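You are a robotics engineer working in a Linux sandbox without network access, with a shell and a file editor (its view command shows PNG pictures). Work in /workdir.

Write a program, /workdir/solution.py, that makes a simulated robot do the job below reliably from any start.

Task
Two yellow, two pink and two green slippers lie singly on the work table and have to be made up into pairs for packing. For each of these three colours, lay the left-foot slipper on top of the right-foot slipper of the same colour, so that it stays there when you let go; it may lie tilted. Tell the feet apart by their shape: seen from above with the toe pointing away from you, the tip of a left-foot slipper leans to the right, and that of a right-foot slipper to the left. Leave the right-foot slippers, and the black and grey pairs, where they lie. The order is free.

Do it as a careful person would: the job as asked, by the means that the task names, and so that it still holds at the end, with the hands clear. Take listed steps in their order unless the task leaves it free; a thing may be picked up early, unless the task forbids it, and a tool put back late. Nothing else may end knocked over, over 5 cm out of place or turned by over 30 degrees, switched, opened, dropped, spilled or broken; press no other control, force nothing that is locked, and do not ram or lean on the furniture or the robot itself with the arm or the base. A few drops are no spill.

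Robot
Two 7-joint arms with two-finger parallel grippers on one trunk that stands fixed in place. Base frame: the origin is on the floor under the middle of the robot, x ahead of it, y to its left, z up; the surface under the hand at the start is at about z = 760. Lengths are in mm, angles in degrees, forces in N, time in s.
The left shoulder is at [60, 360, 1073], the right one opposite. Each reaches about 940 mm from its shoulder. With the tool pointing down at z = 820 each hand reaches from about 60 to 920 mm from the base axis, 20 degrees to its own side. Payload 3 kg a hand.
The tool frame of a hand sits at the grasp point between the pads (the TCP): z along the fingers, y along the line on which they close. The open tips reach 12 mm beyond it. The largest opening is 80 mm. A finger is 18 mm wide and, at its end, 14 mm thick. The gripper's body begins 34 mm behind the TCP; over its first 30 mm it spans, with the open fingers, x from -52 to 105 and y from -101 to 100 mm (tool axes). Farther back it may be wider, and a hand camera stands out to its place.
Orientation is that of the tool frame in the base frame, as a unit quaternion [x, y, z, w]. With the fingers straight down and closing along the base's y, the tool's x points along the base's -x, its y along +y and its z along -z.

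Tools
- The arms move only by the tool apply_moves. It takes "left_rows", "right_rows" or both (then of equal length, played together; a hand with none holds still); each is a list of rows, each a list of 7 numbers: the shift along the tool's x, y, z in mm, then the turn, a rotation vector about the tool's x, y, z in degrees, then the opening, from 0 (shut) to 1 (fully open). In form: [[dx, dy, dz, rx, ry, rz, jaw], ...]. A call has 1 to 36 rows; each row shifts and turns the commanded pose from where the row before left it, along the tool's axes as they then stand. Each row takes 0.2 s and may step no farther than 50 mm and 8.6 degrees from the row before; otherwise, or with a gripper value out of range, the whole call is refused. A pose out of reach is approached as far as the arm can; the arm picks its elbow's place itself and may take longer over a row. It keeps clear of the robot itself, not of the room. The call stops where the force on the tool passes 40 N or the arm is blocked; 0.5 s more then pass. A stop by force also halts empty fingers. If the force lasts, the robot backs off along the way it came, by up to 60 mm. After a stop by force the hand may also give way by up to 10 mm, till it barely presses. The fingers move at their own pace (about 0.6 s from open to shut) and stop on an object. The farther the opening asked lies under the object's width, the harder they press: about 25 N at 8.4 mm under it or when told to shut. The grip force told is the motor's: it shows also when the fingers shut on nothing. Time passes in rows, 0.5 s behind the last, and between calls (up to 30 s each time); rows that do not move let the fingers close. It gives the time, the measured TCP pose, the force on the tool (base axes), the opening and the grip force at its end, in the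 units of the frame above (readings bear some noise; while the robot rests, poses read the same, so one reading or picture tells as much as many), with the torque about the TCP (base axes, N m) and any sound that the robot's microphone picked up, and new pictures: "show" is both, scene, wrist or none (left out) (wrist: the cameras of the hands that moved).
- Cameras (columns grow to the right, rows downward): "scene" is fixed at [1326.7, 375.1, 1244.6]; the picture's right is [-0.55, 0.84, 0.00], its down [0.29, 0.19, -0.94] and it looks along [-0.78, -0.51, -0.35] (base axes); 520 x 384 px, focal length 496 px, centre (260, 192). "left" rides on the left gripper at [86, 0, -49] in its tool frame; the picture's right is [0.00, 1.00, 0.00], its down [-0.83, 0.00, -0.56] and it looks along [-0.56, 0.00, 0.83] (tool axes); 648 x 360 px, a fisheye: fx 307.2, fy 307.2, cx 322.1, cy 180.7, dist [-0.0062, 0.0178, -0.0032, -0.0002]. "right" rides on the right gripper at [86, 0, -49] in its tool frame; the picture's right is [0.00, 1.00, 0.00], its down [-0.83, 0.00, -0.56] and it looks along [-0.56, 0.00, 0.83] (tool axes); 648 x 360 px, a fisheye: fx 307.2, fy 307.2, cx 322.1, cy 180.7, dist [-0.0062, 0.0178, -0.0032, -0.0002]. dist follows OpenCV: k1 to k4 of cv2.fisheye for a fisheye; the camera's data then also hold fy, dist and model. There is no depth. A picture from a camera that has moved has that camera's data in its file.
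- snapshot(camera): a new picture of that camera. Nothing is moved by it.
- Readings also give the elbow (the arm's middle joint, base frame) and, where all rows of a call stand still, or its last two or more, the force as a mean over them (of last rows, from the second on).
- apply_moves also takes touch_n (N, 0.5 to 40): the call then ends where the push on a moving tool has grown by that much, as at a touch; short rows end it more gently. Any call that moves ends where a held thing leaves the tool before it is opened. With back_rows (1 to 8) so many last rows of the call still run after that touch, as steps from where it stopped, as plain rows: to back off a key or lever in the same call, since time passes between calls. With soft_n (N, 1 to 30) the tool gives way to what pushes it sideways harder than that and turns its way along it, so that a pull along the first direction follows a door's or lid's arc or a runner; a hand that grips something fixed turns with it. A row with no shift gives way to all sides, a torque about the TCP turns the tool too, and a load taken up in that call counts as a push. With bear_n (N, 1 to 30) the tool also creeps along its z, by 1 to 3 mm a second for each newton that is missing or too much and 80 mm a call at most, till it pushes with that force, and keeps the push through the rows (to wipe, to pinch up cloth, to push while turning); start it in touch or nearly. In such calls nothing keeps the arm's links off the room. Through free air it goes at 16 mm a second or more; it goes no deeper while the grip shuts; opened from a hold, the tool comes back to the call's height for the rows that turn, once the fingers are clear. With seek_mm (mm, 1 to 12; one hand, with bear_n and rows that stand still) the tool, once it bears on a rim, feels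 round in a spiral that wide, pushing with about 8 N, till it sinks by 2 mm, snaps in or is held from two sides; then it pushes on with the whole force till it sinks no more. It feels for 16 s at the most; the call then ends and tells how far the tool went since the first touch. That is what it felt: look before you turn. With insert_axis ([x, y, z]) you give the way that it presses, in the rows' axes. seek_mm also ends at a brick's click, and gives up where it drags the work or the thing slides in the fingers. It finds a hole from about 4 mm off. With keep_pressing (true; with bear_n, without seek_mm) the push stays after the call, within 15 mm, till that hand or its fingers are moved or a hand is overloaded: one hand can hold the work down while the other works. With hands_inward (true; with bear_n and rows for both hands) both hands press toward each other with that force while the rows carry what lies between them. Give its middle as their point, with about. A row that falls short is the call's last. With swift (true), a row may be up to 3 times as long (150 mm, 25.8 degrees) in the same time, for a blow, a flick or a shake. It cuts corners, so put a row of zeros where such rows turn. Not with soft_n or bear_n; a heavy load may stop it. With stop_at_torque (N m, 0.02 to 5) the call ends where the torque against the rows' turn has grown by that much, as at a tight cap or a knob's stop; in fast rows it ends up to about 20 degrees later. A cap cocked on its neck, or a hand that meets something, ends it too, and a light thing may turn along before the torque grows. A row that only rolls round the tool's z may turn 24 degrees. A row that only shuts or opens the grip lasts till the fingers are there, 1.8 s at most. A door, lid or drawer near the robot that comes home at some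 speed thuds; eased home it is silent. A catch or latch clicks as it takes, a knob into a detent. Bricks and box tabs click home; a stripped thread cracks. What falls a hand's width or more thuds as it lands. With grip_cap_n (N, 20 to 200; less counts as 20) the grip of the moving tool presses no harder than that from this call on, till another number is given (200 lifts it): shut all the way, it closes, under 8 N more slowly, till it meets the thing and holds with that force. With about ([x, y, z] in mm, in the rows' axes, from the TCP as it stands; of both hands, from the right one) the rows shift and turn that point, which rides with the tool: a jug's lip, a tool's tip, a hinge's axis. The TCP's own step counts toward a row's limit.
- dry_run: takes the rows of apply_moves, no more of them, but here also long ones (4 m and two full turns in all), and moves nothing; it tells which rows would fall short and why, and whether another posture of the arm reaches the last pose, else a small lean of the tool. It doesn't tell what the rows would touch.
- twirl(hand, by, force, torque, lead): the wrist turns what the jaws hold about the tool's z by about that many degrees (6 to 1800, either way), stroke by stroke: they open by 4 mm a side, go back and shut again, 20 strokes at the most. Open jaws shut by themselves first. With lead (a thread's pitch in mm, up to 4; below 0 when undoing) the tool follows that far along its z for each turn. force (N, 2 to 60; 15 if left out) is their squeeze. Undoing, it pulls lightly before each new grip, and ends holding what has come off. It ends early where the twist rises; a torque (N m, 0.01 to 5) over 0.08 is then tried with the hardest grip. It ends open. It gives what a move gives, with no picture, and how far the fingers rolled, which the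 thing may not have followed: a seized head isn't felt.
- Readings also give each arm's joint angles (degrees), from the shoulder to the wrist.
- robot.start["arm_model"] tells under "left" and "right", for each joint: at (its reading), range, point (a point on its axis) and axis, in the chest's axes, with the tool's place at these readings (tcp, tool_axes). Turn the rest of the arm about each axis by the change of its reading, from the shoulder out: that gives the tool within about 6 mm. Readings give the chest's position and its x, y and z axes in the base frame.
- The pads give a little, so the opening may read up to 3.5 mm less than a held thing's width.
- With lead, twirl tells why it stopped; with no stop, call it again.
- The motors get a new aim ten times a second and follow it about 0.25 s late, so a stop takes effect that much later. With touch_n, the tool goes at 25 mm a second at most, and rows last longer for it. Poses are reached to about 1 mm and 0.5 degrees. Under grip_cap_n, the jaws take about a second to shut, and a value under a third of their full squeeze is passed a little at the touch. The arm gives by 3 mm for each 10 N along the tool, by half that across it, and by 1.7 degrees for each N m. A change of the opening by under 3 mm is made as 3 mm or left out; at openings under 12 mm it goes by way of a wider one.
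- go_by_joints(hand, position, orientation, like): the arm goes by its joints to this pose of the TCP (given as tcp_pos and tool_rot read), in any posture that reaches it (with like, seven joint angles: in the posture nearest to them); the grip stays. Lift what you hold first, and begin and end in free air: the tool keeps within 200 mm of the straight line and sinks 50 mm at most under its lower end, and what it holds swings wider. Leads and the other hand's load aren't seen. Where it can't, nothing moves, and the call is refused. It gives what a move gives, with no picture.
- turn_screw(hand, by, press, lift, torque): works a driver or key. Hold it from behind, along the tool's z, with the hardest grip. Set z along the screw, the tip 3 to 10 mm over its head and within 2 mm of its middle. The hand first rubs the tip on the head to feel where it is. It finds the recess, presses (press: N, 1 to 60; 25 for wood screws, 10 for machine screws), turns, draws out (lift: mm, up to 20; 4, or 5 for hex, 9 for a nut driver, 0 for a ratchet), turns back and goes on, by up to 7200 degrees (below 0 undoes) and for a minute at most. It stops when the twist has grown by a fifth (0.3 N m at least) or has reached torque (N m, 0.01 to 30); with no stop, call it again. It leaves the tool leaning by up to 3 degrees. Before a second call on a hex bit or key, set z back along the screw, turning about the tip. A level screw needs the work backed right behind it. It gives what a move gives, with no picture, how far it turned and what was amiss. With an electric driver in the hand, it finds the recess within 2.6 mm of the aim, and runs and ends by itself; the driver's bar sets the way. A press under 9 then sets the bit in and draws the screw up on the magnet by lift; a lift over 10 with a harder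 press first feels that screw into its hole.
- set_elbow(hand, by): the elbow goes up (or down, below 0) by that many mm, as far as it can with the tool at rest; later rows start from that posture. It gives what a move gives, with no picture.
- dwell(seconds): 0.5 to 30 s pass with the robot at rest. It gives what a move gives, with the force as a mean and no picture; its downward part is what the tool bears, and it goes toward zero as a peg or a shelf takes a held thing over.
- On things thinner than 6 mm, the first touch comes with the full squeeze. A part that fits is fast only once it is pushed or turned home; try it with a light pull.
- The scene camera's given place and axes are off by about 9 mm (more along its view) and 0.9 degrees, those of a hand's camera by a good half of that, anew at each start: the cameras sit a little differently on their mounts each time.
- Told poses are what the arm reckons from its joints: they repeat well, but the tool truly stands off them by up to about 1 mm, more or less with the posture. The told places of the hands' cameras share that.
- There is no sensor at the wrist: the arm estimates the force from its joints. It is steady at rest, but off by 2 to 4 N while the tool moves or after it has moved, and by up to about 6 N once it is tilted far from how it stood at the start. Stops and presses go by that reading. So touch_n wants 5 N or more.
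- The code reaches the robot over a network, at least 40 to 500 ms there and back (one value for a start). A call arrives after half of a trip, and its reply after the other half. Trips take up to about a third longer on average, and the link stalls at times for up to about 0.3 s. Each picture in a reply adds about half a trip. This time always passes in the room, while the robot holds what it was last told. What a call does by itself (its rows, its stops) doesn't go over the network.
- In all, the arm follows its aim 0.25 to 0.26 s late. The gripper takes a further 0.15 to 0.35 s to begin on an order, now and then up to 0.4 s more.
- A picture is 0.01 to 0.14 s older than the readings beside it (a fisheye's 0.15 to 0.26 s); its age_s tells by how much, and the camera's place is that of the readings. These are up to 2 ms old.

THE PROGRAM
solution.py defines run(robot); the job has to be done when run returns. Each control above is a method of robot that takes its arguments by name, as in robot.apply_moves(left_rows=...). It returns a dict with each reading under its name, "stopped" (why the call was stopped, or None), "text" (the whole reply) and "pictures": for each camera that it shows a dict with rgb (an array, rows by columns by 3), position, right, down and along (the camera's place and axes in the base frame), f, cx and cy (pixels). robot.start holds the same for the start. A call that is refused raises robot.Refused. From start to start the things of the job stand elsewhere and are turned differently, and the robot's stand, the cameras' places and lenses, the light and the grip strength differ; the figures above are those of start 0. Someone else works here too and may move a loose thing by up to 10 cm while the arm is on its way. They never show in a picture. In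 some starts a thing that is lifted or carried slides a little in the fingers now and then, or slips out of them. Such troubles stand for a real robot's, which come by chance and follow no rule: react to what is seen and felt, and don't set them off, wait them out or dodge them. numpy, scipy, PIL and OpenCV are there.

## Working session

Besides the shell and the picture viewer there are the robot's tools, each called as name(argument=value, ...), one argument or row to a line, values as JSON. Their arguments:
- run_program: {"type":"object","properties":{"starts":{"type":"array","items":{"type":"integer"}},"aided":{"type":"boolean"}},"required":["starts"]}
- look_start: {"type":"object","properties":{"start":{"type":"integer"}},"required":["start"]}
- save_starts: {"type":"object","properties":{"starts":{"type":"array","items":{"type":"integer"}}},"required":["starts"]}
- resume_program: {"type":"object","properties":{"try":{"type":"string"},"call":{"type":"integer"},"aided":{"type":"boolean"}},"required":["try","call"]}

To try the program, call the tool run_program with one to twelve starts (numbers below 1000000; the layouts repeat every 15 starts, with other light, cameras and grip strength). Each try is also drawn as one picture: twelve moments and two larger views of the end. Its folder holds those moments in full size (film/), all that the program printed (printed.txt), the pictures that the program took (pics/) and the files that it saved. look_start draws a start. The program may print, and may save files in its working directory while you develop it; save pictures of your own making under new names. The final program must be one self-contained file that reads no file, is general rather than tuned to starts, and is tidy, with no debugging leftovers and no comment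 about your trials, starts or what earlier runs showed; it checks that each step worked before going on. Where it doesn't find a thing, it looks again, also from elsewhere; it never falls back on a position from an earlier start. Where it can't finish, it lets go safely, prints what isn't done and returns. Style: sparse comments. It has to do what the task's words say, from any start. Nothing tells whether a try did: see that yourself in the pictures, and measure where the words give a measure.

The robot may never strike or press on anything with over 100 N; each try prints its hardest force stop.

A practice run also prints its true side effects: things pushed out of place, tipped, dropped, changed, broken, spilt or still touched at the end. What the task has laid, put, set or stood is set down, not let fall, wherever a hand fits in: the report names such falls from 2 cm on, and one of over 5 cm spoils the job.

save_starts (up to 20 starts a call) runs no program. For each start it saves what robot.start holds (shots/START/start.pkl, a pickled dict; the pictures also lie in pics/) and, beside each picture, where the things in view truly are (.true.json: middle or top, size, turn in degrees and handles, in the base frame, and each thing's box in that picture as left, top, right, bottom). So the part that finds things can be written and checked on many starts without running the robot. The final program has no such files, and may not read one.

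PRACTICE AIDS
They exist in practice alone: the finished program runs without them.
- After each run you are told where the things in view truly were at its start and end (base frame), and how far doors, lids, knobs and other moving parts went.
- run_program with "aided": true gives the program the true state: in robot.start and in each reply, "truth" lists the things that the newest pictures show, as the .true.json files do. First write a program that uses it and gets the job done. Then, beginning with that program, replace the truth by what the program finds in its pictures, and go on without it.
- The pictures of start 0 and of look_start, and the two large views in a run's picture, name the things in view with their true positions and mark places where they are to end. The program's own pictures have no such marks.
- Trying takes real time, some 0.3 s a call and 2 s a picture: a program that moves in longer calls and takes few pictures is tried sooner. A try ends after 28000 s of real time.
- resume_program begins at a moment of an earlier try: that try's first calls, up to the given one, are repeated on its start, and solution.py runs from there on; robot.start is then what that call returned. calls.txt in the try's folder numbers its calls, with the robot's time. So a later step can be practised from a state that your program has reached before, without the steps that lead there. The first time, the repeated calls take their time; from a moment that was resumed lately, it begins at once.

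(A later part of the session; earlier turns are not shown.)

```bash
cd /workdir && ls && ls dev src runs && cat dev/build.sh dev/tail.py && cat src/a_see.py
```

```text
dev
pics
runs
shots
solution.py
src
start0
tmp
dev:
build.sh
colstat.py
exp1.py
fit_model.pkl
fitmodel.py
geo.py
lib.py
motion.py
show.py
showfit.py
showhand.py
stats.py
t1.py
t2.py
t3.py
t4.py
t5.py
t6.py
t7.py
t8.py
tail.py

runs:
002_start0
003_start1
004_start1
005_start1
008_start2
008_start3
008_start7
008_start9
009_start0
010_start0
010_start1
011_start14
011_start2
011_start3
011_start4
011_start7
011_start9
012_start9

src:
a_see.py
b_move.py
c_job.py
#!/bin/sh
cd /workdir
cat src/a_see.py src/b_move.py src/c_job.py "$@" > solution.py
python -c "import ast;ast.parse(open('solution.py').read())" && wc solution.py


# ---- development only ----
import pickle, time
np.set_printoptions(precision=1, suppress=True, linewidth=200)
LOG, TRUTH, SAID = [], {}, []
_print = print


def say(*a):
    SAID.append(' '.join(('%.1f' % x if abs(x) > 1 else '%.2f' % x) if isinstance(x, float) else str(x) for x in a))


def print(*a):
    say(*a)
    if not str(a[0]).startswith('  '):
        _print(SAID[-1])


_call, _view, _run = Rig.call, Rig.view, run


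def call(self, tool, **a):
    r = _call(self, tool, **a)
    for t in r.get('truth') or []:
        TRUTH[t['name']] = t
    if r.get('stopped'):
        say('   t %.0f stop:' % r['t'], r['stopped'])
    return r


def view(self, name, picture):
    v = _view(self, name, picture)
    v.index = len(LOG)
    LOG.append(dict(name=name, picture=picture, parts=v.hand_parts, truth=dict(TRUTH), t=self.state['t'],
                    mount=self.mounts[name].copy(), state={k: x for k, x in self.state.items() if k not in ('pictures', 'truth', 'arm_model')}))
    return v


NOTES = []


def note(self, slipper, guess, share, seen, views):
    t = TRUTH.get('%s %s-foot slipper' % (slipper.colour, 'left' if slipper.foot == LEFT else 'right'))
    err = ''
    if t:
        p = guess.world(MESH)
        err = 'err %s yaw %.1f tilt %.1f/%.1f' % (guess.world([0, 0, 38]) - t['centre'], wrap(guess.heading - t['yaw'] - 90), guess.tilt, t['tilt'])
    say('   t %.0f v%d %s%+d share %.2f seen %d moved %.1f %s' % (self.rig.state['t'], views[0].index, slipper.colour[0], slipper.foot, share, seen, guess.gap_to(slipper), err))
    NOTES.append(dict(views=[v.index for v in views], key=(slipper.colour, slipper.foot), guess=(guess.pose.rot, guess.pose.pos),
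                      all={k: (s.pose.rot.copy(), s.pose.pos.copy(), s.flat) for k, s in self.slippers.items()}, share=share,
                      jaws={k: (s.jaws.rot, s.jaws.pos, (guess if s is slipper else s).squash) for k, s in self.slippers.items() if s.jaws}))


Rig.call, Rig.view, Job.note = call, view, note


def run(robot):
    try:
        _run(robot)
    finally:
        pickle.dump((LOG, NOTES), open('log.pkl', 'wb'))
        open('said.txt', 'w').write('\n'.join(SAID) + '\n')
"""Pairs up slippers: each left-foot slipper is pinched by its strap and laid on its right-foot mate."""
import contextlib
import copy
import itertools

import cv2
import numpy as np
from scipy.interpolate import CubicSpline
from scipy.ndimage import gaussian_filter, gaussian_filter1d, label, map_coordinates
from scipy.spatial import cKDTree
from scipy.spatial.transform import Rotation
from scipy.special import expit

TABLE = 760.0
UP = np.array([0.0, 0.0, 1.0])
LEFT, RIGHT = 1, -1
SIDE = {'left': 1, 'right': -1}
MATCH = 0.3  # the least share of a slipper's outline that has to lie on edges in the pictures
SCALE = {'green': 267 / 254, 'yellow': 1.0, 'pink': 240 / 254}
CHROMA = {'green': (-0.15, -0.18), 'yellow': (0.07, -0.36), 'pink': (0.29, 0.02)}  # log R/G, log B/G


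def unit(v):
    return v / (np.linalg.norm(v, axis=-1, keepdims=True) + 1e-9)


def turn(axis, degrees):
    return Rotation.from_euler(axis, degrees, degrees=True).as_matrix()


def spin(vector):
    return Rotation.from_rotvec(vector).as_matrix()


def wrap(degrees):
    return (degrees + 180) % 360 - 180


class Pose:
    def __init__(self, rot, pos):
        self.rot, self.pos = np.array(rot, float), np.array(pos, float)

    def __call__(self, points):
        return np.asarray(points, float) @ self.rot.T + self.pos

    def __matmul__(self, other):
        return Pose(self.rot @ other.rot, self(other.pos))

    def __add__(self, shift):
        return Pose(self.rot, self.pos + shift)

    def inv(self):
        return Pose(self.rot.T, -self.pos @ self.rot)

    def back(self, mm):
        return self + -mm * self.rot[:, 2]

    def angle_to(self, other):
        return np.degrees(Rotation.from_matrix(self.rot.T @ other.rot).magnitude())


# Shape of a left-foot slipper, 254 mm long: x to the toe, y to its left, z up from the sole.

def sole_outline(count):
    radii = [1.004, 1.022, 1.084, 1.133, 1.055, 0.965, 0.930, 1.063, 1.110, 1.034,
             1.004, 1.038, 1.116, 1.064, 0.919, 0.964, 1.077, 1.197, 1.147, 1.047, 1.004]
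    angle = np.arange(count) * 2 * np.pi / count
    radius = CubicSpline(np.linspace(0, 2 * np.pi, len(radii)), radii, bc_type='periodic')(angle)
    return np.c_[127 * radius * np.cos(angle), 50 * radius * np.sin(angle)]


def rim_height(x):
    return np.interp(x, [-127, -64, 0, 64, 127], [28.8, 28.4, 30.8, 27.3, 26.0])


def sole_surface(count):
    edge = sole_outline(count)
    along = np.roll(edge, -1, 0) - np.roll(edge, 1, 0)
    outward = unit(np.c_[along[:, 1], -along[:, 0]])
    profile = [(0, 8), (0.12, 2), (0.4, 0), (0.85, 0.6), (1, 3.5)]
    return np.array([np.c_[edge - inset * outward, share * rim_height(edge[:, 0])] for share, inset in profile])


def strap_surface(rows, columns):
    s, angle = np.linspace(0, 1, rows)[:, None], np.linspace(0, np.pi, columns)

    def along(rear, middle, front):
        return 2 * rear * (s - 0.5) * (s - 1) - 4 * middle * s * (s - 1) + 2 * front * s * (s - 0.5)

    power = along(0.82, 0.93, 1.03)
    left = (np.sign(np.cos(angle)) * np.abs(np.cos(angle)) ** power + 1) / 2
    rise = np.abs(np.sin(angle)) ** power
    rear = -6.8 + 1.1 * left + 18.2 * (1 - (1 - rise) ** 1.6)
    front = 99.2 - 8.5 * left - 6.4 * rise
    x = rear + (front - rear) * s
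    edge, inset = sole_outline(120), along(0.9, 1.7, 2.0)
    y_left = np.interp(along(-5.7, 42.5, 90.7), *edge[59:0:-1].T) - inset
    y_right = np.interp(along(-6.8, 46.2, 99.2), *edge[61:].T) + inset
    y = y_right + (y_left - y_right) * left - 3.3 * rise ** 2
    base = rim_height(x) - 2
    return np.stack([x, y, base + (along(76.0, 59.8, 47.5) - base) * rise], -1)


def quads(rows, columns, closed, first):
    i, j = np.meshgrid(np.arange(rows - 1), np.arange(columns - (not closed)), indexing='ij')
    k = (j + 1) % columns
    return first + np.stack([i * columns + j, i * columns + k, (i + 1) * columns + k,
                             (i + 1) * columns + j], -1).reshape(-1, 4)


MESH = np.concatenate([sole_surface(60).reshape(-1, 3), strap_surface(7, 25).reshape(-1, 3)])
FACES = np.concatenate([quads(5, 60, True, 0), quads(7, 25, False, 300)])
CAPS = [np.arange(60), np.arange(240, 300)]
SQUASH = 0.3  # the share of its width that the foam loses in a grip


class Slipper:
    def __init__(self, colour, foot, pose, flat=True):
        self.colour, self.foot, self.pose, self.flat = colour, foot, pose, flat
        self.scale = SCALE[colour]
        self.jaws, self.squash = None, SQUASH

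    def at(self, pose, flat=False):
        return Slipper(self.colour, self.foot, pose, flat)

    def sized(self, points):
        return np.asarray(points, float) * self.scale * [1, self.foot, 1]

    def world(self, points):
        return self.pose(self.sized(points))

    @property
    def pinch_axis(self):
        return self.jaws.rot[:, 1] if self.jaws else np.zeros(3)

    def toward_jaws(self, places):
        return np.outer(((self.jaws or self.pose).pos - places) @ self.pinch_axis, self.pinch_axis)

    def as_seen(self, places):
        return places + self.squash * self.toward_jaws(places)

    @property
    def middle(self):
        return self.world([0, 0, 30])

    @property
    def heading(self):
        return np.degrees(np.arctan2(self.pose.rot[1, 0], self.pose.rot[0, 0]))

    @property
    def tilt(self):
        return np.degrees(np.arccos(np.clip(self.pose.rot[2, 2], -1, 1)))

    def gap_to(self, other):
        return np.linalg.norm(self.world(MESH) - other.world(MESH), axis=1).max()


def colour_cast(a, b, bright):
    span = 1.0
    counts = np.histogram2d(a[bright], b[bright], 200, [[-span, span]] * 2)[0]
    density = np.sqrt(gaussian_filter(counts, 3))
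    casts = np.array(list(itertools.product(np.arange(-0.2, 0.21, 0.01), repeat=2)))
    votes = sum(map_coordinates(density, (casts + centre + span).T * 100 - 0.5, order=1)
                for centre in [(0.0, 0.0), *CHROMA.values()])
    return casts[np.argmax(votes * np.exp(-(casts ** 2).sum(1) / (2 * 0.2 ** 2)))]


def colour_maps(rgb):
    """For each colour, how much each pixel looks like it, from 0 to 1."""
    log = np.log(cv2.GaussianBlur(rgb, (0, 0), 0.8) + 8)
    a, b, light = log[..., 0] - log[..., 1], log[..., 2] - log[..., 1], log.max(-1)
    cast = colour_cast(a, b, (light > np.percentile(light, 60)) & (light < np.log(255)))
    a, b = a - cast[0], b - cast[1]
    washed = 1 - 0.4 * expit((light - np.log(250)) / 0.03)
    maps = {}
    for colour, centre in CHROMA.items():
        full = np.hypot(*centre)
        along, across = (a * centre[0] + b * centre[1]) / full, np.abs(a * centre[1] - b * centre[0]) / full
        maps[colour] = (expit((along - 0.55 * full * washed) / 0.02) * expit((0.42 * along + 0.02 - across) / 0.015)
                        * expit((light - np.log(30)) / 0.1))
    # The table has the hue of pink, but is darker.
    table = np.percentile(light[maps['pink'] >= min(0.5, maps['pink'].max())], 25)
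    maps['pink'] *= expit((light - min(table + 0.55, np.log(150))) / 0.07)
    return maps


class View:
    """One picture. mount is its camera's estimated offset (shift, rotation vector), shared between views."""

    def __init__(self, name, picture, mount, hand_parts=()):
        self.name, self.picture, self.mount, self.hand_parts = name, picture, mount, hand_parts
        self.rgb = np.asarray(picture['rgb'], np.float32)
        self.shape = self.rgb.shape[:2]
        self.maps = colour_maps(self.rgb)
        u, _, vt = np.linalg.svd(np.array([picture[k] for k in ('right', 'down', 'along')], float).T)
        self.told = Pose(u @ vt, picture['position'])
        self.mark_free()

    @property
    def to_camera(self):
        return Pose(spin(self.mount[3:]), self.mount[:3]) @ self.told.inv()

    def lens(self, q):
        pic = self.picture
        if pic.get('model') == 'fisheye':
            radius = np.hypot(q[..., 0], q[..., 1]) + 1e-9
            angle = np.arctan2(radius, q[..., 2])
            gain = angle * np.polyval([*pic['dist'][::-1], 1], np.minimum(angle, 1.5) ** 2) / radius
        else:
            gain = 1 / np.maximum(q[..., 2], 1)
        return q[..., :2] * gain[..., None] * [pic['f'], pic.get('fy', pic['f'])] + [pic['cx'], pic['cy']]

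    def pixels(self, points):
        return self.lens(self.to_camera(points))

    def mark_free(self):
        """Marks the pixels that neither the picture's border nor a hand spoils."""
        self.free = np.pad(np.ones(np.array(self.shape) - 6, np.uint8), 3)
        if self.picture.get('model') == 'fisheye':
            rows, columns = np.indices(self.shape)
            self.free[np.hypot(columns - self.picture['cx'], rows - self.picture['cy']) > 330] = 0
        for corners in self.hand_parts:
            q = self.to_camera(corners)
            q = q[unit(q)[:, 2] > 0.2]
            if len(q) > 3:
                hull = cv2.convexHull(np.clip(self.lens(q), -2000, 2000).astype(np.int32))
                cv2.fillConvexPoly(self.free, hull, 0)
                cv2.polylines(self.free, [hull], True, 0, 9)


def sample(image, pixels, order=1):
    return map_coordinates(image, [pixels[..., 1], pixels[..., 0]], order=order, mode='nearest')


class Outline:
    """A slipper's silhouette in a view: mask, edge points, their outward normals and places in space."""

    def __init__(self, view, slipper, zoom=2):
        self.mask = np.zeros(view.shape, np.uint8)
        self.points, self.normals, self.places = np.zeros((0, 2)), np.zeros((0, 2)), np.zeros((0, 3))
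        corners = slipper.world(MESH)
        q = view.to_camera(slipper.as_seen(corners))
        pixels = view.lens(q)
        size = np.array(view.shape[::-1])
        low, high = np.maximum(pixels.min(0).astype(int) - 2, 0), np.minimum(pixels.max(0).astype(int) + 3, size)
        self.depth = np.linalg.norm(view.to_camera(slipper.middle))
        if np.median(q[:, 2]) < 10 or (high - low < 8).any():
            return
        fine = np.zeros((high - low)[::-1] * zoom, np.uint8)
        fixed = np.round(((pixels - low + 0.5) * zoom - 0.5) * 16).astype(np.int32)
        for face in fixed[FACES]:
            cv2.fillConvexPoly(fine, face, 1, 8, 4)
        for cap in CAPS:
            cv2.fillPoly(fine, [fixed[cap]], 1, 8, 4)
        self.mask[low[1]:high[1], low[0]:high[0]] = fine[::zoom, ::zoom]
        loops = cv2.findContours(fine, cv2.RETR_EXTERNAL, cv2.CHAIN_APPROX_NONE)[0]
        loop = max(loops, key=len, default=np.zeros((0, 1, 2)))[:, 0].astype(float)
        if len(loop) < 30:
            return
        along = gaussian_filter1d(loop, 3 * zoom, axis=0, order=1, mode='wrap')
        pick = slice(0, None, max(2 * zoom, len(loop) // 160))
        self.points = (gaussian_filter1d(loop, zoom, axis=0, mode='wrap')[pick] + 0.5) / zoom - 0.5 + low
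        self.normals = unit(np.c_[-along[pick, 1], along[pick, 0]])
        self.places = corners[cKDTree(pixels).query(self.points)[1]]


def find_edges(view, colour, outline, others, reach):
    """Searches across an outline for the true edge. Gives offsets in pixels, and which points count and hit."""
    points, normals = outline.points, outline.normals
    counts = np.ones(len(points), bool)
    for offset in (-3, 0, 3):
        spot = points + offset * normals
        counts &= (sample(view.free, spot, 0) > 0) & (sample(others, spot, 0) == 0)
    steps = np.arange(-reach - 4, reach + 4.5)
    line = points[:, None] + steps[:, None] * normals[:, None]
    total = np.cumsum(sample(view.maps[colour], line), 1)
    drop = (2 * total[:, 4:-4] - total[:, :-8] - total[:, 8:]) / 4
    drop *= sample(view.free, line[:, 4:-4], 0) * (1 - sample(others, line[:, 8:], 0))
    best = np.argmax(drop * (1 - 0.4 * (steps[4:-4] / reach) ** 2), 1)
    hits = counts & (drop[np.arange(len(best)), best] > 0.4)
    near = steps[4:-4][best, None] + 0.5 + np.arange(-3, 3.1, 0.5)
    line = points[:, None] + near[..., None] * normals[:, None]
    shades = np.sqrt(np.stack([sample(view.rgb[..., k], line) for k in range(3)], -1) + 8)
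    change = (np.diff(shades, axis=1) ** 2).sum(-1) ** 2 + 1e-12
    offsets = (change * (near[:, 1:] - 0.25)).sum(1) / change.sum(1)
    return offsets, counts, hits


def union(view, outlines):
    mask = np.zeros(view.shape, np.uint8)
    for outline in outlines:
        mask |= outline.mask
    return mask


def mount_spread(name):
    return np.r_[4, 4, 8, np.radians([0.5] * 3)] * (1.8 if name == 'scene' else 1)


def pose_prior(slipper, start, trust):
    """The way back to what is known beforehand of a slipper's shift, turn and squash, and how firmly it is known."""
    error = np.r_[start.middle - slipper.middle, Rotation.from_matrix(start.pose.rot @ slipper.pose.rot.T).as_rotvec(),
                  SQUASH - slipper.squash]
    spread = np.r_[np.repeat([trust[0], np.radians(trust[1])], 3), 0.01]
    if slipper.flat:
        error[2], spread[2] = TABLE - slipper.pose.pos[2], 0.4
        error[3:5], spread[3:5] = np.cross(slipper.pose.rot[:, 2], UP)[:2], 0.002
    return error, spread


def fit(slippers, views, fixed=(), reaches=(14, 10, 7, 5, 4), calibrate=(), trust=(30, 15)):
    """Moves the slippers, and the mounts of the cameras named, till the outlines lie on the pictures' edges.

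    Gives each slipper's share of outline that matches, and the count of outline points in sight."""
    mounts = {v.name: v.mount for v in views if v.name in calibrate}
    column = {name: 7 * len(slippers) + 6 * k for k, name in enumerate(mounts)}
    size = 7 * len(slippers) + 6 * len(mounts)
    first = [copy.copy(s) for s in slippers]
    still = None
    for reach in reaches:
        if still is None or mounts:
            still = [union(v, [Outline(v, s, 1) for s in fixed]) for v in views]
        normal, pull = np.zeros((size, size)), np.zeros(size)
        matched, seen = np.zeros(len(slippers)), np.zeros(len(slippers))
        for view, covered in zip(views, still):
            outlines = [Outline(view, s, 2 if reach < 6 else 1) for s in slippers]
            camera = view.to_camera
            for k, (slipper, outline) in enumerate(zip(slippers, outlines)):
                if not len(outline.points):
                    continue
                others = covered | union(view, outlines[:k] + outlines[k + 1:])
                per_mm = view.picture['f'] / outline.depth
                offsets, counts, hits = find_edges(view, slipper.colour, outline, others,
                                                   int(max(3, reach * min(per_mm, 2.5))))
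                noise = np.hypot(0.5, 0.5 * per_mm)
                seen[k] += counts.sum()
                matched[k] += np.exp(-0.5 * (offsets[hits] / (1.5 * noise)) ** 2).sum()
                offsets, places = offsets[hits], outline.places[hits]
                q = camera(slipper.as_seen(places))
                slope = np.stack([((view.lens(q + e) - view.lens(q)) * outline.normals[hits]).sum(1)
                                  for e in 0.1 * np.eye(3)], 1) / 0.1
                outward = slope @ camera.rot
                push = outward - slipper.squash * np.outer(outward @ slipper.pinch_axis, slipper.pinch_axis)
                rows = np.zeros((len(q), size))
                rows[:, 7 * k:7 * k + 7] = np.c_[push, np.cross(places - slipper.middle, push),
                                                 (outward * slipper.toward_jaws(places)).sum(1)]
                if view.name in mounts:
                    rows[:, column[view.name]:column[view.name] + 6] = np.c_[slope, np.cross(q, slope)]
                weights = 0.15 / noise ** 2 / (1 + (offsets / (noise * reach / 2.5)) ** 2) ** 2
                normal += rows.T @ (rows * weights[:, None])
                pull += rows.T @ (offsets * weights)
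        priors = [pose_prior(slipper, start, trust) for slipper, start in zip(slippers, first)]
        priors += [(-mount, mount_spread(name)) for name, mount in mounts.items()]
        errors, spreads = (np.concatenate(part) for part in zip(*priors))
        step = np.linalg.solve(normal + np.diag(spreads ** -2.0), pull + errors / spreads ** 2)
        for k, slipper in enumerate(slippers):
            change = step[7 * k:7 * k + 7]
            rot, middle = spin(change[3:6]), slipper.middle
            slipper.pose = Pose(rot, middle + change[:3] - rot @ middle) @ slipper.pose
            slipper.squash += change[6]
        for name, mount in mounts.items():
            mount += step[column[name]:column[name] + 6]
    return matched / np.maximum(seen, 30), seen


CELL = 4
GROUND = np.stack(np.meshgrid(np.arange(80, 1200, CELL), np.arange(-660, 660, CELL), [TABLE + 27],
                              indexing='ij'), -1)[:, :, 0]


def ground_map(views, colour):
    """The colour's map on the plane of the soles' rims, from -1 to 1; 0 where nothing is known."""
    total, weight = np.zeros(GROUND.shape[:2]), np.full(GROUND.shape[:2], 0.01)
    for view in views:
        pixels = view.pixels(GROUND)
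        steep = unit(view.told.pos - GROUND)[..., 2] ** 4 * sample(view.free, pixels, 0)
        total += steep * (2 * sample(view.maps[colour], pixels) - 1)
        weight += steep
    return (total / weight).astype(np.float32)


def footprint(colour, heading):
    half = 42
    edge = sole_outline(60) * SCALE[colour] @ turn('z', heading)[:2, :2].T / CELL + half
    stamp = np.zeros((2 * half + 1,) * 2, np.uint8)
    cv2.fillPoly(stamp, [np.round(edge[:, ::-1] * 16).astype(np.int32)], 1, 8, 4)
    return stamp


def spot_soles(views, colour, count):
    """The best places for sole-shaped patches of a colour, as (x, y, heading)."""
    ground, spots = ground_map(views, colour), []
    for _ in range(count):
        best = (-np.inf,)
        for heading in range(0, 180, 6):
            stamp = footprint(colour, heading) | footprint(colour, heading + 180)
            ring = cv2.dilate(stamp, np.ones((7, 7))) - stamp
            kernel = (stamp / stamp.sum() - 0.35 * ring / ring.sum()).astype(np.float32)
            match = cv2.filter2D(ground, -1, kernel, borderType=cv2.BORDER_REPLICATE)
            if match.max() > best[0]:
                best = (match.max(), np.unravel_index(match.argmax(), match.shape), heading, stamp)
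        score, cell, heading, stamp = best
        if score < 0.2:
            break
        spots.append((*GROUND[cell][:2], heading))
        taken = np.zeros_like(ground)
        taken[cell] = 1
        ground[cv2.filter2D(taken, -1, stamp.astype(np.float32)) > 0.5] = -1
    return spots


def lying(colour, foot, x, y, heading):
    return Slipper(colour, foot, Pose(turn('z', heading), [x, y, TABLE]))


def best_guess(guesses, views, fixed, reaches, **options):
    """Fits each guessed slipper on its own; gives the best one's score and that slipper."""
    scores = [fit([guess], views, fixed, reaches, **options)[0][0] for guess in guesses]
    return max(scores), guesses[int(np.argmax(scores))]


def sort_feet(pair, views, fixed, reaches):
    """Decides which of two lying slippers is which foot, and where each one's toe is."""
    options = [[best_guess([lying(slipper.colour, foot, *slipper.pose.pos[:2], slipper.heading + half_turn)
                            for half_turn in (0, 180)], views, [*fixed, mate], reaches)
                for slipper, mate, foot in zip(pair, pair[::-1], feet)] for feet in ((LEFT, RIGHT), (RIGHT, LEFT))]
    return [slipper for _, slipper in max(options, key=lambda option: option[0][0] + option[1][0])]


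def find_pairs(views):
    """Finds the pairs that lie singly on the table, and with them the offsets of the cameras."""
    near = [view for view in views if view.name in SIDE]
    pairs = {colour: [lying(colour, LEFT, *spot) for spot in spot_soles(near, colour, 2)] for colour in SCALE}
    pairs = {colour: pair for colour, pair in pairs.items() if len(pair) == 2}
    if not pairs:
        return {}
    for reaches in ((14, 9, 6, 4), (7, 4, 4)):
        for colour, pair in pairs.items():
            pairs[colour] = sort_feet(pair, near, [s for c in pairs if c != colour for s in pairs[c]], reaches)
        found = sum(pairs.values(), [])
        fit(found, near, reaches=(9, 6, 4, 4), calibrate=SIDE)
        for view in views:
            view.mark_free()
    fit(found, views, reaches=(40, 30, 20, 12, 8, 5, 4), calibrate=['scene', *SIDE], trust=(1, 0.5))
    poor = {s.colour for s, share in zip(found, fit(found, near, reaches=(4,))[0]) if share < MATCH}
    return {(s.colour, s.foot): s for s in found if s.colour not in poor}


def stray_volume(colour, views, known):
    """The largest lump of space that shows this colour in all views and that no known slipper explains."""
    grid = np.stack(np.meshgrid(np.arange(150, 1150, 9.0), np.arange(-560, 560, 9.0),
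                                TABLE + np.arange(8, 170, 9.0), indexing='ij'), -1)
    shown, judged, unexplained = np.zeros((3, *grid.shape[:3]))
    for view in views:
        pixels = view.pixels(grid)
        coloured, free = sample(view.maps[colour], pixels, 0) > 0.4, sample(view.free, pixels, 0) > 0
        covered = sample(cv2.dilate(union(view, [Outline(view, s, 1) for s in known]), np.ones((5, 5))), pixels, 0) > 0
        shown += free & coloured
        judged += free & (coloured | ~covered)
        unexplained += free & coloured & ~covered
    lumps, count = label((shown >= 3) & (shown > 0.78 * judged) & (unexplained > 0))
    return grid[lumps == 1 + np.argmax(np.bincount(lumps.ravel())[1:])] if count else np.zeros((0, 3))


def tumbled_guesses(slipper, views, known):
    """Guesses for a slipper that may lie anywhere and any way up."""
    lump = stray_volume(slipper.colour, views, known)
    if len(lump) < 60:
        return []
    centre = lump.mean(0)
    axis = np.linalg.svd(lump - centre, full_matrices=False)[2][0]
    guesses = []
    for toe, roll in itertools.product((axis, -axis), range(0, 360, 40)):
        side = unit(np.cross(UP, toe))
        rot = np.array([toe, side, np.cross(toe, side)]).T @ turn('x', roll)
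        guesses.append(slipper.at(Pose(rot, centre - rot @ [10, 0, 30])))
    return guesses


def nearby_guesses(slipper, views, known):
    """Guesses for a slipper that may have been pushed, or have slid in the fingers."""
    guesses = []
    changes = [Pose(np.eye(3), [shift, 0, 0]) for shift in (-50, -25, 25, 50)]
    if slipper.jaws:
        pivot = slipper.pose.inv() @ slipper.jaws
        changes = [pivot @ Pose(turn('y', angle), [0, 0, out]) @ pivot.inv()
                   for angle in (-30, -20, -10, 0, 10, 20, 30) for out in (0, 7)]
    elif not slipper.flat:
        changes += [Pose(turn('x', roll), [0, -roll / 2, 0]) for roll in (-30, -15, 15, 30)]
    for change in changes:
        guesses.append(copy.copy(slipper))
        guesses[-1].pose = slipper.pose @ change
    if not slipper.jaws:
        guesses += [lying(slipper.colour, slipper.foot, x, y, heading + half_turn)
                    for x, y, heading in spot_soles(views, slipper.colour, 2) for half_turn in (0, 180)
                    if all(np.hypot(*(s.middle[:2] - [x, y])) > 60 for s in known if s.flat)]
    return guesses
```

```bash
cd /workdir && cat src/b_move.py
```

```text
# The hands

FLIP = np.diag([1.0, -1.0, -1.0])  # fingers down, camera on the side of +x
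CAMERA_AT = np.array([86.0, 0.0, -49.0])
CAMERA_DIP = 56  # how steeply the camera looks down when the fingers point down
PINCH_OPENING, RELEASE_OPENING = 22, 26


def hand_boxes(opening):
    """The hand in its tool frame, as boxes (low corner, high corner): fingers, body, camera and wrist."""
    half, boxes = opening / 2, []
    for inner, outer, width, z_low, z_high in [(0, 14, 9, -6, 12), (6, 22, 10, -20, -6), (3, 27, 10.5, -34, -20)]:
        boxes.append([(-width, half + inner, z_low), (width, half + outer, z_high)])
        boxes.append([(-width, -half - outer, z_low), (width, -half - inner, z_high)])
    boxes += [[(-19, -101, -60), (19, 101, -34)], [(-27, -103, -110), (27, 103, -60)],
              [(-52, -18, -82), (-20, 18, -42)], [(20, -8, -97), (80, 8, -62)], [(66, -20, -84), (105, 20, -44)],
              [(-58, -58, -260), (58, 58, -105)]]
    return np.array(boxes, float)


def box_corners(boxes):
    return np.array([list(itertools.product(*box.T)) for box in boxes])


def shoulder(hand):
    return np.array([60.0, 360.0 * SIDE[hand], 1073.0])


def wrist(hand, pose):
    """Where the forearm ends if the wrist's offset points to the shoulder."""
    axis, behind = pose.rot[:, 2], pose.back(207).pos
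    inward = shoulder(hand) - behind
    return behind + 88 * unit(inward - (inward @ axis) * axis)


def stretch(hand, pose):
    return np.linalg.norm(wrist(hand, pose) - shoulder(hand))


def swing_and_twist(hand, rot):
    """Splits a tool's orientation into its lean from the vertical and its turn, the latter within the wrist's range."""
    swing = unit(np.cross(-UP, rot[:, 2])) * np.arccos(np.clip(-rot[2, 2], -1, 1))
    x = spin(-swing) @ rot[:, 0]
    middle = 180 - 70 * SIDE[hand]
    return swing, middle + wrap(np.degrees(np.arctan2(x[1], x[0])) - middle)


def reachable(hand, pose, limit=714):
    out = pose.pos - shoulder(hand)
    twist = swing_and_twist(hand, pose.rot)[1] - np.degrees(np.arctan2(out[1], out[0]))
    return 215 < stretch(hand, pose) < limit and abs(twist - 180 + 45 * SIDE[hand]) < 160


def drawn_in(hand, pose):
    """The pose, shifted toward the shoulder if the arm would be at full stretch."""
    inward = unit((shoulder(hand) - pose.pos) * [1, 1, 0])
    return pose + inward * max(stretch(hand, pose) - 700, 0)


def camera_pose(place, heading, dip):
    """The tool pose whose camera is at a place and looks along a heading, down by dip (past 90: back again)."""
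    rot = turn('z', heading + 180) @ turn('y', CAMERA_DIP - dip) @ FLIP
    return Pose(rot, place - rot @ CAMERA_AT)


def rest_pose(hand):
    return camera_pose(np.array([430.0, 480.0 * SIDE[hand], 1150.0]), -80 * SIDE[hand], 51)


class Setback(Exception):
    pass


class Rig:
    def __init__(self, robot):
        self.robot, self.state = robot, dict(robot.start)
        self.mounts = {name: np.zeros(6) for name in ('scene', *SIDE)}
        self.opening = {hand: 80.0 for hand in SIDE}

    def call(self, tool, **arguments):
        try:
            reply = getattr(self.robot, tool)(**arguments)
        except self.robot.Refused as refusal:
            raise Setback(f'{tool} was refused: {refusal}')
        self.state.update(reply)
        return reply

    def tool(self, hand):
        return Pose(Rotation.from_quat(self.state[hand + '_tool_rot']).as_matrix(), self.state[hand + '_tcp_pos'])

    def view(self, name, picture):
        parts = []
        for hand in SIDE:
            tool, boxes = self.tool(hand), hand_boxes(self.state[hand + '_opening'])
            parts += list(tool(box_corners(boxes[:7] if hand == name else boxes)))
            if hand != name:
                forearm = np.linspace(wrist(hand, tool), self.state[hand + '_elbow'], 6)
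                parts += list(box_corners(forearm[:, None] + [[-50], [50]]))
        return View(name, picture, self.mounts[name], parts)

    def look(self, *names):
        self.call('dwell', seconds=0.5)
        return [self.view(name, self.call('snapshot', camera=name)['pictures'][name]) for name in names]

    def rows(self, hand, goals, step, degrees):
        rows, last = [], self.tool(hand)
        for goal in goals:
            start = last
            (swing, twist), (end_swing, end_twist) = (swing_and_twist(hand, p.rot) for p in (start, goal))
            angle = np.hypot(np.degrees(np.linalg.norm(end_swing - swing)), end_twist - twist)
            count = int(max(np.linalg.norm(goal.pos - start.pos) / step, angle / degrees)) + 1
            for share in np.arange(1, count + 1) / count:
                rot = spin(swing + share * (end_swing - swing)) @ turn('z', twist + share * (end_twist - twist))
                pose = Pose(rot @ FLIP, start.pos + share * (goal.pos - start.pos))
                change, last = last.inv() @ pose, pose
                rows.append([*change.pos, *Rotation.from_matrix(change.rot).as_rotvec(degrees=True),
                             self.opening[hand] / 80])
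        return np.array(rows).tolist()

    def move(self, hand, *goals, step=40, degrees=7.5, **options):
        """Moves through the goals; gives why it stopped early, or None."""
        rows = self.rows(hand, goals, step, degrees)
        for first in range(0, len(rows), 36):
            stopped = self.call('apply_moves', **{hand + '_rows': rows[first:first + 36]}, **options)['stopped']
            if stopped:
                return stopped
        return None

    def go(self, hand, *goals, **options):
        """Like move, but the last goal has to be reached."""
        stopped = self.move(hand, *goals, **options)
        tool = self.tool(hand)
        if np.linalg.norm(tool.pos - goals[-1].pos) > 4 or tool.angle_to(goals[-1]) > 3:
            raise Setback(stopped or f'the {hand} hand fell short of its goal')

    def creep(self, hand, *goals):
        self.go(hand, *goals, step=12, degrees=4, touch_n=10)

    def fly(self, hand, goal, height=TABLE + 260):
        """Goes to a pose by way of the free air above the things on the table."""
        tool = self.tool(hand)
        if np.linalg.norm(tool.pos - goal.pos) > 4 or tool.angle_to(goal) > 3:
            self.go(hand, *(drawn_in(hand, pose + UP * max(height - pose.pos[2], 0)) for pose in (tool, goal)), goal)

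    def set_jaws(self, hand, opening):
        self.opening[hand] = opening
        self.call('apply_moves', **{hand + '_rows': [[0, 0, 0, 0, 0, 0, opening / 80]]})
        self.call('dwell', seconds=0.5)

    def holds(self, hand):
        return self.opening[hand] == 0 and self.state[hand + '_opening'] > 1.5


# Planning

def solid_points():
    sole = sole_surface(110)
    faces = [np.c_[ring[:, :2] * [1, share], ring[:, 2] - sink] for ring, sink in ((sole[0], 0), (sole[-1], 5))
             for share in (0.15, 0.45, 0.75)]
    return np.concatenate([sole.reshape(-1, 3), strap_surface(14, 41).reshape(-1, 3), *faces])


SOLID = solid_points()
APEX = np.array([12.0, -3.0, 76.0])  # the strap's highest point
# By the tool's lean toward the toe: x, y and z of the pinch on the strap's wall, and the tool's roll.
PINCHES = {10: (0.0, 43.5, 43.0, 2), 20: (3.0, 43.0, 43.5, 6), 30: (7.5, 43.0, 44.0, 8),
           40: (10.5, 42.5, 45.0, 10), 50: (12.0, 42.0, 46.0, 10)}


def pinch_pose(slipper, wall, lean):
    """The tool's pose in a slipper's frame for pinching a side wall from the strap's rear opening."""
    x, y, z, roll = PINCHES[lean]
    return Pose(turn('x', wall * roll) @ turn('y', -lean) @ FLIP, np.array([x, wall * y, z]) * slipper.scale)


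def stacked_pose(left, right, way, slope=19.5, behind=22, aside=0):
    """The left slipper resting on its mate's strap and heel; way is 1 for toe over toe, -1 for heel over toe."""
    rot = right.pose.rot @ turn('y', -slope) @ turn('z', 90 - 90 * way)
    return Pose(rot, right.world(APEX + [0, -aside, 0]) - rot @ left.sized([7 + way * behind, -1, 0]))


def cloud(slippers):
    return np.concatenate([s.world(SOLID) for s in slippers] + [np.zeros((1, 3))])


def clearance(hand, pose, opening, points):
    """The least distance from the hand to the points and the table; below 0 if they overlap."""
    boxes = hand_boxes(opening)
    room = min(pose(box_corners(boxes))[..., 2].min() - TABLE,
               np.linalg.norm(points - wrist(hand, pose), axis=1).min() - 75)
    local = pose.inv()(points)
    local = local[((local > [-80, -125, -280]) & (local < [125, 125, 32])).all(1)]
    if len(local):
        out = np.maximum(boxes[:, None, 0] - local, local - boxes[:, None, 1])
        room = min(room, (np.linalg.norm(np.maximum(out, 0), axis=-1) + np.minimum(out.max(-1), 0)).min())
    return room


def overhang(pose, slippers):
    """How far the hand's body stands out from the known slippers, to where other things may lie."""
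    corners = pose(box_corners(hand_boxes(0))[6])
    return cKDTree(cloud(slippers)[:, :2]).query(corners[:, :2])[0].max()


class Plan:
    """One pick and place: way is that of stacked_pose, or 0 for setting the slipper on the table at spot."""

    def __init__(self, hand, wall, lean, way, spot=None):
        self.hand, self.wall, self.lean, self.way, self.spot = hand, wall, lean, way, spot
        self.cost = np.inf

    def pinch(self, left):
        return pinch_pose(left, self.wall, self.lean)

    def goal(self, left, right):
        return stacked_pose(left, right, self.way) if self.way else self.spot

    def rate(self, left, right, others):
        hand = self.hand
        pick, place = left.pose @ self.pinch(left), self.goal(left, right) @ self.pinch(left)
        poses = [pick, pick.back(35), pick.back(35) + UP * 55, pick + UP * 60, place + UP * 60, place, place.back(45)]
        if not all(reachable(hand, pose) and pose.rot[2, 2] < -0.35 for pose in poses):
            return self
        around = cloud([right, *others])
        room = min(clearance(hand, pose, PINCH_OPENING, around)
                   for pose in [*poses, pick.back(18), pick.back(35) + UP * 110])
        if room < -2:
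            return self
        spans = [stretch(hand, pose) for pose in poses]
        twists = [swing_and_twist(hand, pose.rot)[1] for pose in (pick, place)]
        self.cost = (max(12 - room, 0) + {10: 12, 20: 3, 30: 0, 40: 0.5, 50: 3}[self.lean]
                     + abs(twists[1] - twists[0]) / 40 + max(max(spans) - 670, 0) / 12 + max(330 - min(spans), 0) / 20
                     + max(-SIDE[hand] * place.pos[1], 0) / 60 + max(overhang(pick, [left, right, *others]) - 40, 0) / 4)
        return self


def best_plan(left, right, others, ways=(1, -1), spot=None, barred=()):
    plans = [Plan(*choice, spot).rate(left, right, others)
             for choice in itertools.product(SIDE, (1, -1), PINCHES, ways) if choice[:3] not in barred]
    return min(plans, key=lambda plan: plan.cost)


def distance_to_line(point, start, end):
    share = np.clip((point - start) @ (end - start) / ((end - start) @ (end - start)), 0, 1)
    return np.linalg.norm(point - start - share * (end - start))


def watch_pose(hand, target, worker, work_places):
    """A pose from which the idle hand's camera sees the target from the side, clear of the working arm."""
    best, least = rest_pose(hand), np.inf
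    for angle, distance, dip in itertools.product(range(20, 130, 10), range(380, 700, 40), (36, 46)):
        heading = -angle * SIDE[hand]
        pose = camera_pose(target - distance * turn('z', heading) @ turn('y', dip)[:, 0], heading, dip)
        apart = min(distance_to_line(pose.pos[:2], shoulder(worker)[:2], place[:2]) for place in work_places)
        cost = distance + 3 * abs(angle - 90) + 4 * (dip - 36)
        if (cost < least and apart > 270 and abs(pose.pos[1]) < 450 and pose.pos[0] > 330
                and reachable(hand, pose, 685) and stretch(hand, pose) > 290):
            best, least = pose, cost
    return best


def overhead_pose(hand, target, rot):
    """A pose turned like rot from which the camera sees all of a slipper at target."""
    twist = swing_and_twist(hand, rot)[1]
    for dip, height in itertools.product((90, 100, 78, 66, 112), (330, 295)):
        pose = camera_pose(target - height * turn('z', twist + 180) @ turn('y', dip)[:, 0], twist + 180, dip)
        if reachable(hand, pose, 700):
            return pose
    raise Setback('no view from above is in reach')
```

```bash
cd /workdir && cat src/c_job.py
```

```text
def between(start, end, count=16):
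    change = Rotation.from_matrix(end.rot @ start.rot.T).as_rotvec()
    return [Pose(spin(share * change) @ start.rot, start.pos + share * (end.pos - start.pos))
            for share in np.linspace(0, 1, count)]


def headroom(load, path, obstacles):
    """How far a slipper that goes through these poses has to be raised to pass over the obstacles."""
    points = cloud(obstacles)
    tree, rise = cKDTree(points[:, :2]), -np.inf
    for pose in path:
        under = load.at(pose).world(SOLID[::3])
        gaps, near = tree.query(under[:, :2], 24)
        rise = max(rise, (np.where(gaps < 8, points[near, 2], TABLE) - under[:, 2:]).max())
    return rise


def route(load, goal, obstacles):
    """Poses that take a held slipper to the goal over everything in between, but no higher than need be."""
    start = load.pose
    if np.linalg.norm((start.pos - goal.pos)[:2]) < 20 and start.angle_to(goal) < 15:
        return [goal]
    height = max(start.pos[2], goal.pos[2])
    start, end = (pose + UP * (height - pose.pos[2]) for pose in (start, goal))
    rise = max(headroom(load, between(start, end), obstacles) + 20, 0)
    if start.angle_to(end) > 55:
        rise = max(rise, TABLE + 135 - min(load.at(pose).world(MESH)[:, 2].min() for pose in (start, end)))
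    return [start + UP * rise, end + UP * rise, goal]


def is_stacked(left, right):
    x, y, z = right.pose.inv()(left.middle)
    lowest = left.world(MESH)[:, 2].min() - TABLE
    askew = abs(wrap(2 * (left.heading - right.heading))) / 2
    return abs(x) < 55 and abs(y) < 22 and 70 < z < 125 and lowest > 8 and left.tilt < 35 and askew < 25


# The job

class Job:
    def __init__(self, robot):
        self.rig = Rig(robot)
        self.slippers, self.homes, self.lost = {}, {}, set()

    def pair(self, colour):
        return self.slippers[colour, LEFT], self.slippers[colour, RIGHT]

    def besides(self, *these):
        return [s for s in self.slippers.values() if s not in these]

    def known(self, colour):
        return (colour, LEFT) in self.slippers and colour not in self.lost

    def done(self, colour):
        return self.known(colour) and is_stacked(*self.pair(colour))

    def sweeps(self):
        """Gives ever more pictures of the table, from above and from both sides."""
        rig, views = self.rig, []
        for aside in (150, 60, 260):
            for hand in SIDE:
                rig.fly(hand, rest_pose(hand))
            for hand, side in SIDE.items():
                for x, dip in ((480, 76), (740, 96)):
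                    rig.fly(hand, camera_pose(np.array([x, side * aside, 1170.0]), 180, dip))
                    views += rig.look(hand)
                rig.fly(hand, rest_pose(hand))
            views += rig.look(*SIDE, 'scene')
            yield views

    def survey(self):
        for views in self.sweeps():
            self.slippers = find_pairs(views)
            if all(self.known(colour) for colour in SCALE):
                break
        self.homes = {s.colour: s.pose for s in self.slippers.values() if s.foot == LEFT}

    def review(self):
        """Looks at everything afresh."""
        for views in self.sweeps():
            missed = [s for s in self.slippers.values() if not self.track(s, views)]
            self.lost = {s.colour for s in missed if not self.track(s, views, tumbled=True)}
            if not self.lost:
                break

    def track(self, slipper, views, tumbled=False):
        """Brings a slipper's pose up to date; tells whether it was found."""
        others, guess = self.besides(slipper), copy.copy(slipper)
        (share,), (seen,) = fit([guess], views, others, (16, 12, 9, 6, 4, 4), trust=(8, 6))
        if share < 0.68:
            guesses = nearby_guesses(slipper, views, others)
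            if tumbled:
                guesses += tumbled_guesses(slipper, views, others)
            better, elsewhere = best_guess(guesses, views, others, (24, 16, 12, 8, 5, 4, 4))
            if better > share + 0.06:
                share, guess = better, elsewhere
        self.note(slipper, guess, share, seen, views)
        if share < MATCH:
            return False
        slipper.pose, slipper.squash = guess.pose, guess.squash
        slipper.flat = not guess.jaws and guess.tilt < 3 and abs(guess.pose.pos[2] - TABLE) < 5
        return True

    def note(self, *a):
        pass

    def check(self, colour, *cameras):
        """Looks at a pair; gives how far each of the two is from where it was thought to be."""
        views, pair = self.rig.look(*cameras), self.pair(colour)
        before = [copy.copy(s) for s in pair]
        missed = [s for s in pair if not self.track(s, views)]
        if not all(self.track(s, views) for s in missed):
            raise Setback(f'a {colour} slipper is not where it was expected')
        return [now.gap_to(then) for now, then in zip(pair, before)]

    def choose(self, colour, barred):
        left, right = self.pair(colour)
        others = self.besides(left, right)
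        plan = best_plan(left, right, others, barred=barred)
        if plan.cost < np.inf:
            return plan
        # No single grip does it: set the slipper down where and how the next grip can.
        options = []
        for half_turn, shift in itertools.product((0, 180), (0, 25, 50)):
            spot = self.homes[colour] @ Pose(turn('z', half_turn), [0, 0, 0]) + [-shift, 0, 0]
            if headroom(left, [spot], [right, *others]) < 2:
                plan = best_plan(left, right, others, (0,), spot, barred)
                options.append((plan.cost + best_plan(left.at(spot), right, others).cost, plan))
        cost, plan = min(options, key=lambda option: option[0], default=(np.inf, None))
        if cost == np.inf:
            raise Setback(f'no grip on the {colour} left-foot slipper is in reach')
        return plan

    def pick(self, plan, left, idle):
        rig, hand = self.rig, plan.hand

        def grip():
            return left.pose @ plan.pinch(left)

        def look():
            if max(self.check(left.colour, hand, idle)) > 15:
                raise Setback(f'a {left.colour} slipper has been moved')

        rig.opening[hand] = PINCH_OPENING
        rig.fly(hand, overhead_pose(hand, left.middle, grip().rot))
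        look()
        rig.fly(hand, drawn_in(hand, grip().back(35) + UP * 130))
        for rise in (55, 0):
            rig.creep(hand, grip().back(35) + UP * rise)
            look()
        rig.creep(hand, grip().back(30))
        rig.move(hand, grip(), step=6, touch_n=8)
        if np.linalg.norm(rig.tool(hand).pos - grip().pos) > 6:
            raise Setback('the fingers met something before the strap')
        rig.set_jaws(hand, 0)
        if not rig.holds(hand):
            raise Setback('the fingers shut on nothing')
        left.jaws, left.flat = rig.tool(hand), False

    def carry(self, hand, left, goals, lower=False):
        """Moves the held slipper through the goals; with lower, only till it touches something."""
        rig = self.rig
        hold = left.pose.inv() @ rig.tool(hand)
        try:
            if lower:
                rig.move(hand, *(goal @ hold for goal in goals), step=3, touch_n=5)
            else:
                rig.creep(hand, *(goal @ hold for goal in goals))
        finally:
            left.pose, left.jaws = rig.tool(hand) @ hold.inv(), rig.tool(hand)
        if not rig.holds(hand):
            raise Setback(f'the {left.colour} slipper slipped out')

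    def place(self, plan, left, right, idle):
        hand, down = plan.hand, False
        self.carry(hand, left, [left.pose + UP * 50])
        for _ in range(10):
            self.check(left.colour, hand, idle, 'scene')
            goal = plan.goal(left, right)
            along, across, above = np.abs(goal.inv()(left.world([25, 0, 0])) - left.sized([25, 0, 0]))
            print('   off', along, across, above, left.squash)
            if down and along < 12 and across < 4 and above < 7:
                return
            hover = goal + UP * 16
            if down:
                self.carry(hand, left, [left.pose + UP * 20])
            down = not down and left.gap_to(left.at(hover)) < 8
            if down:
                self.carry(hand, left, [goal + UP * 10])
                self.carry(hand, left, [goal + UP * -7], lower=True)
            else:
                self.carry(hand, left, route(left, hover, self.besides(left)))
        raise Setback(f'the {left.colour} slipper could not be lined up')

    def let_go(self, hand, left):
        """Opens the fingers and draws them out of the strap."""
        rig = self.rig
        left.jaws = None
        if rig.holds(hand):
            rig.set_jaws(hand, RELEASE_OPENING)
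        tool = rig.tool(hand)
        if tool.pos[2] < TABLE + 230:
            rig.move(hand, tool.back(45), tool.back(45) + UP * 50, step=10, touch_n=12)

    def put_back(self, hand, left, origin):
        with contextlib.suppress(Setback):
            self.carry(hand, left, route(left, origin + UP * 20, self.besides(left)))
        with contextlib.suppress(Setback):
            if self.rig.holds(hand):
                drop = left.world(MESH)[:, 2].min() - TABLE + 10
                self.carry(hand, left, [left.pose + UP * -drop], lower=True)

    def transfer(self, colour, plan):
        rig, hand = self.rig, plan.hand
        left, right = self.pair(colour)
        idle, origin = 'left' if hand == 'right' else 'right', left.pose
        print(colour, hand, plan.wall, plan.lean, plan.way, round(plan.cost))
        places = [(pose @ plan.pinch(left)).pos for pose in (left.pose, plan.goal(left, right))]
        rig.fly(hand, rest_pose(hand))
        rig.fly(idle, watch_pose(idle, (left.middle + right.middle) / 2 + UP * 60, hand, places))
        try:
            self.pick(plan, left, idle)
            self.place(plan, left, right, idle)
        except Setback:
            if rig.holds(hand):
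                self.put_back(hand, left, origin)
            raise
        finally:
            self.let_go(hand, left)
        rig.fly(hand, overhead_pose(hand, left.middle, rig.tool(hand).rot))
        self.check(colour, hand, idle, 'scene')
        print('   stack', right.pose.inv()(left.middle), Rotation.from_matrix(right.pose.rot.T @ left.pose.rot).as_euler('ZYX', degrees=True))
        rig.fly(hand, rest_pose(hand))

    def work(self):
        self.survey()
        tries, reviewed = dict.fromkeys(SCALE, 0), True
        while True:
            colour = next((c for c in SCALE if self.known(c) and not self.done(c) and tries[c] < 6), None)
            if not colour and reviewed:
                return
            if colour:
                tries[colour] += 1
                reviewed = False
                try:
                    self.transfer(colour, self.choose(colour, ()))
                    continue
                except Setback as setback:
                    print(setback)
            self.review()
            reviewed = True


def run(robot):
    job = Job(robot)
    try:
        job.work()
    except Setback as setback:
        print(setback)
    for colour in SCALE:
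        print(f'{colour} pair:', 'done' if job.done(colour) else 'NOT done')
```

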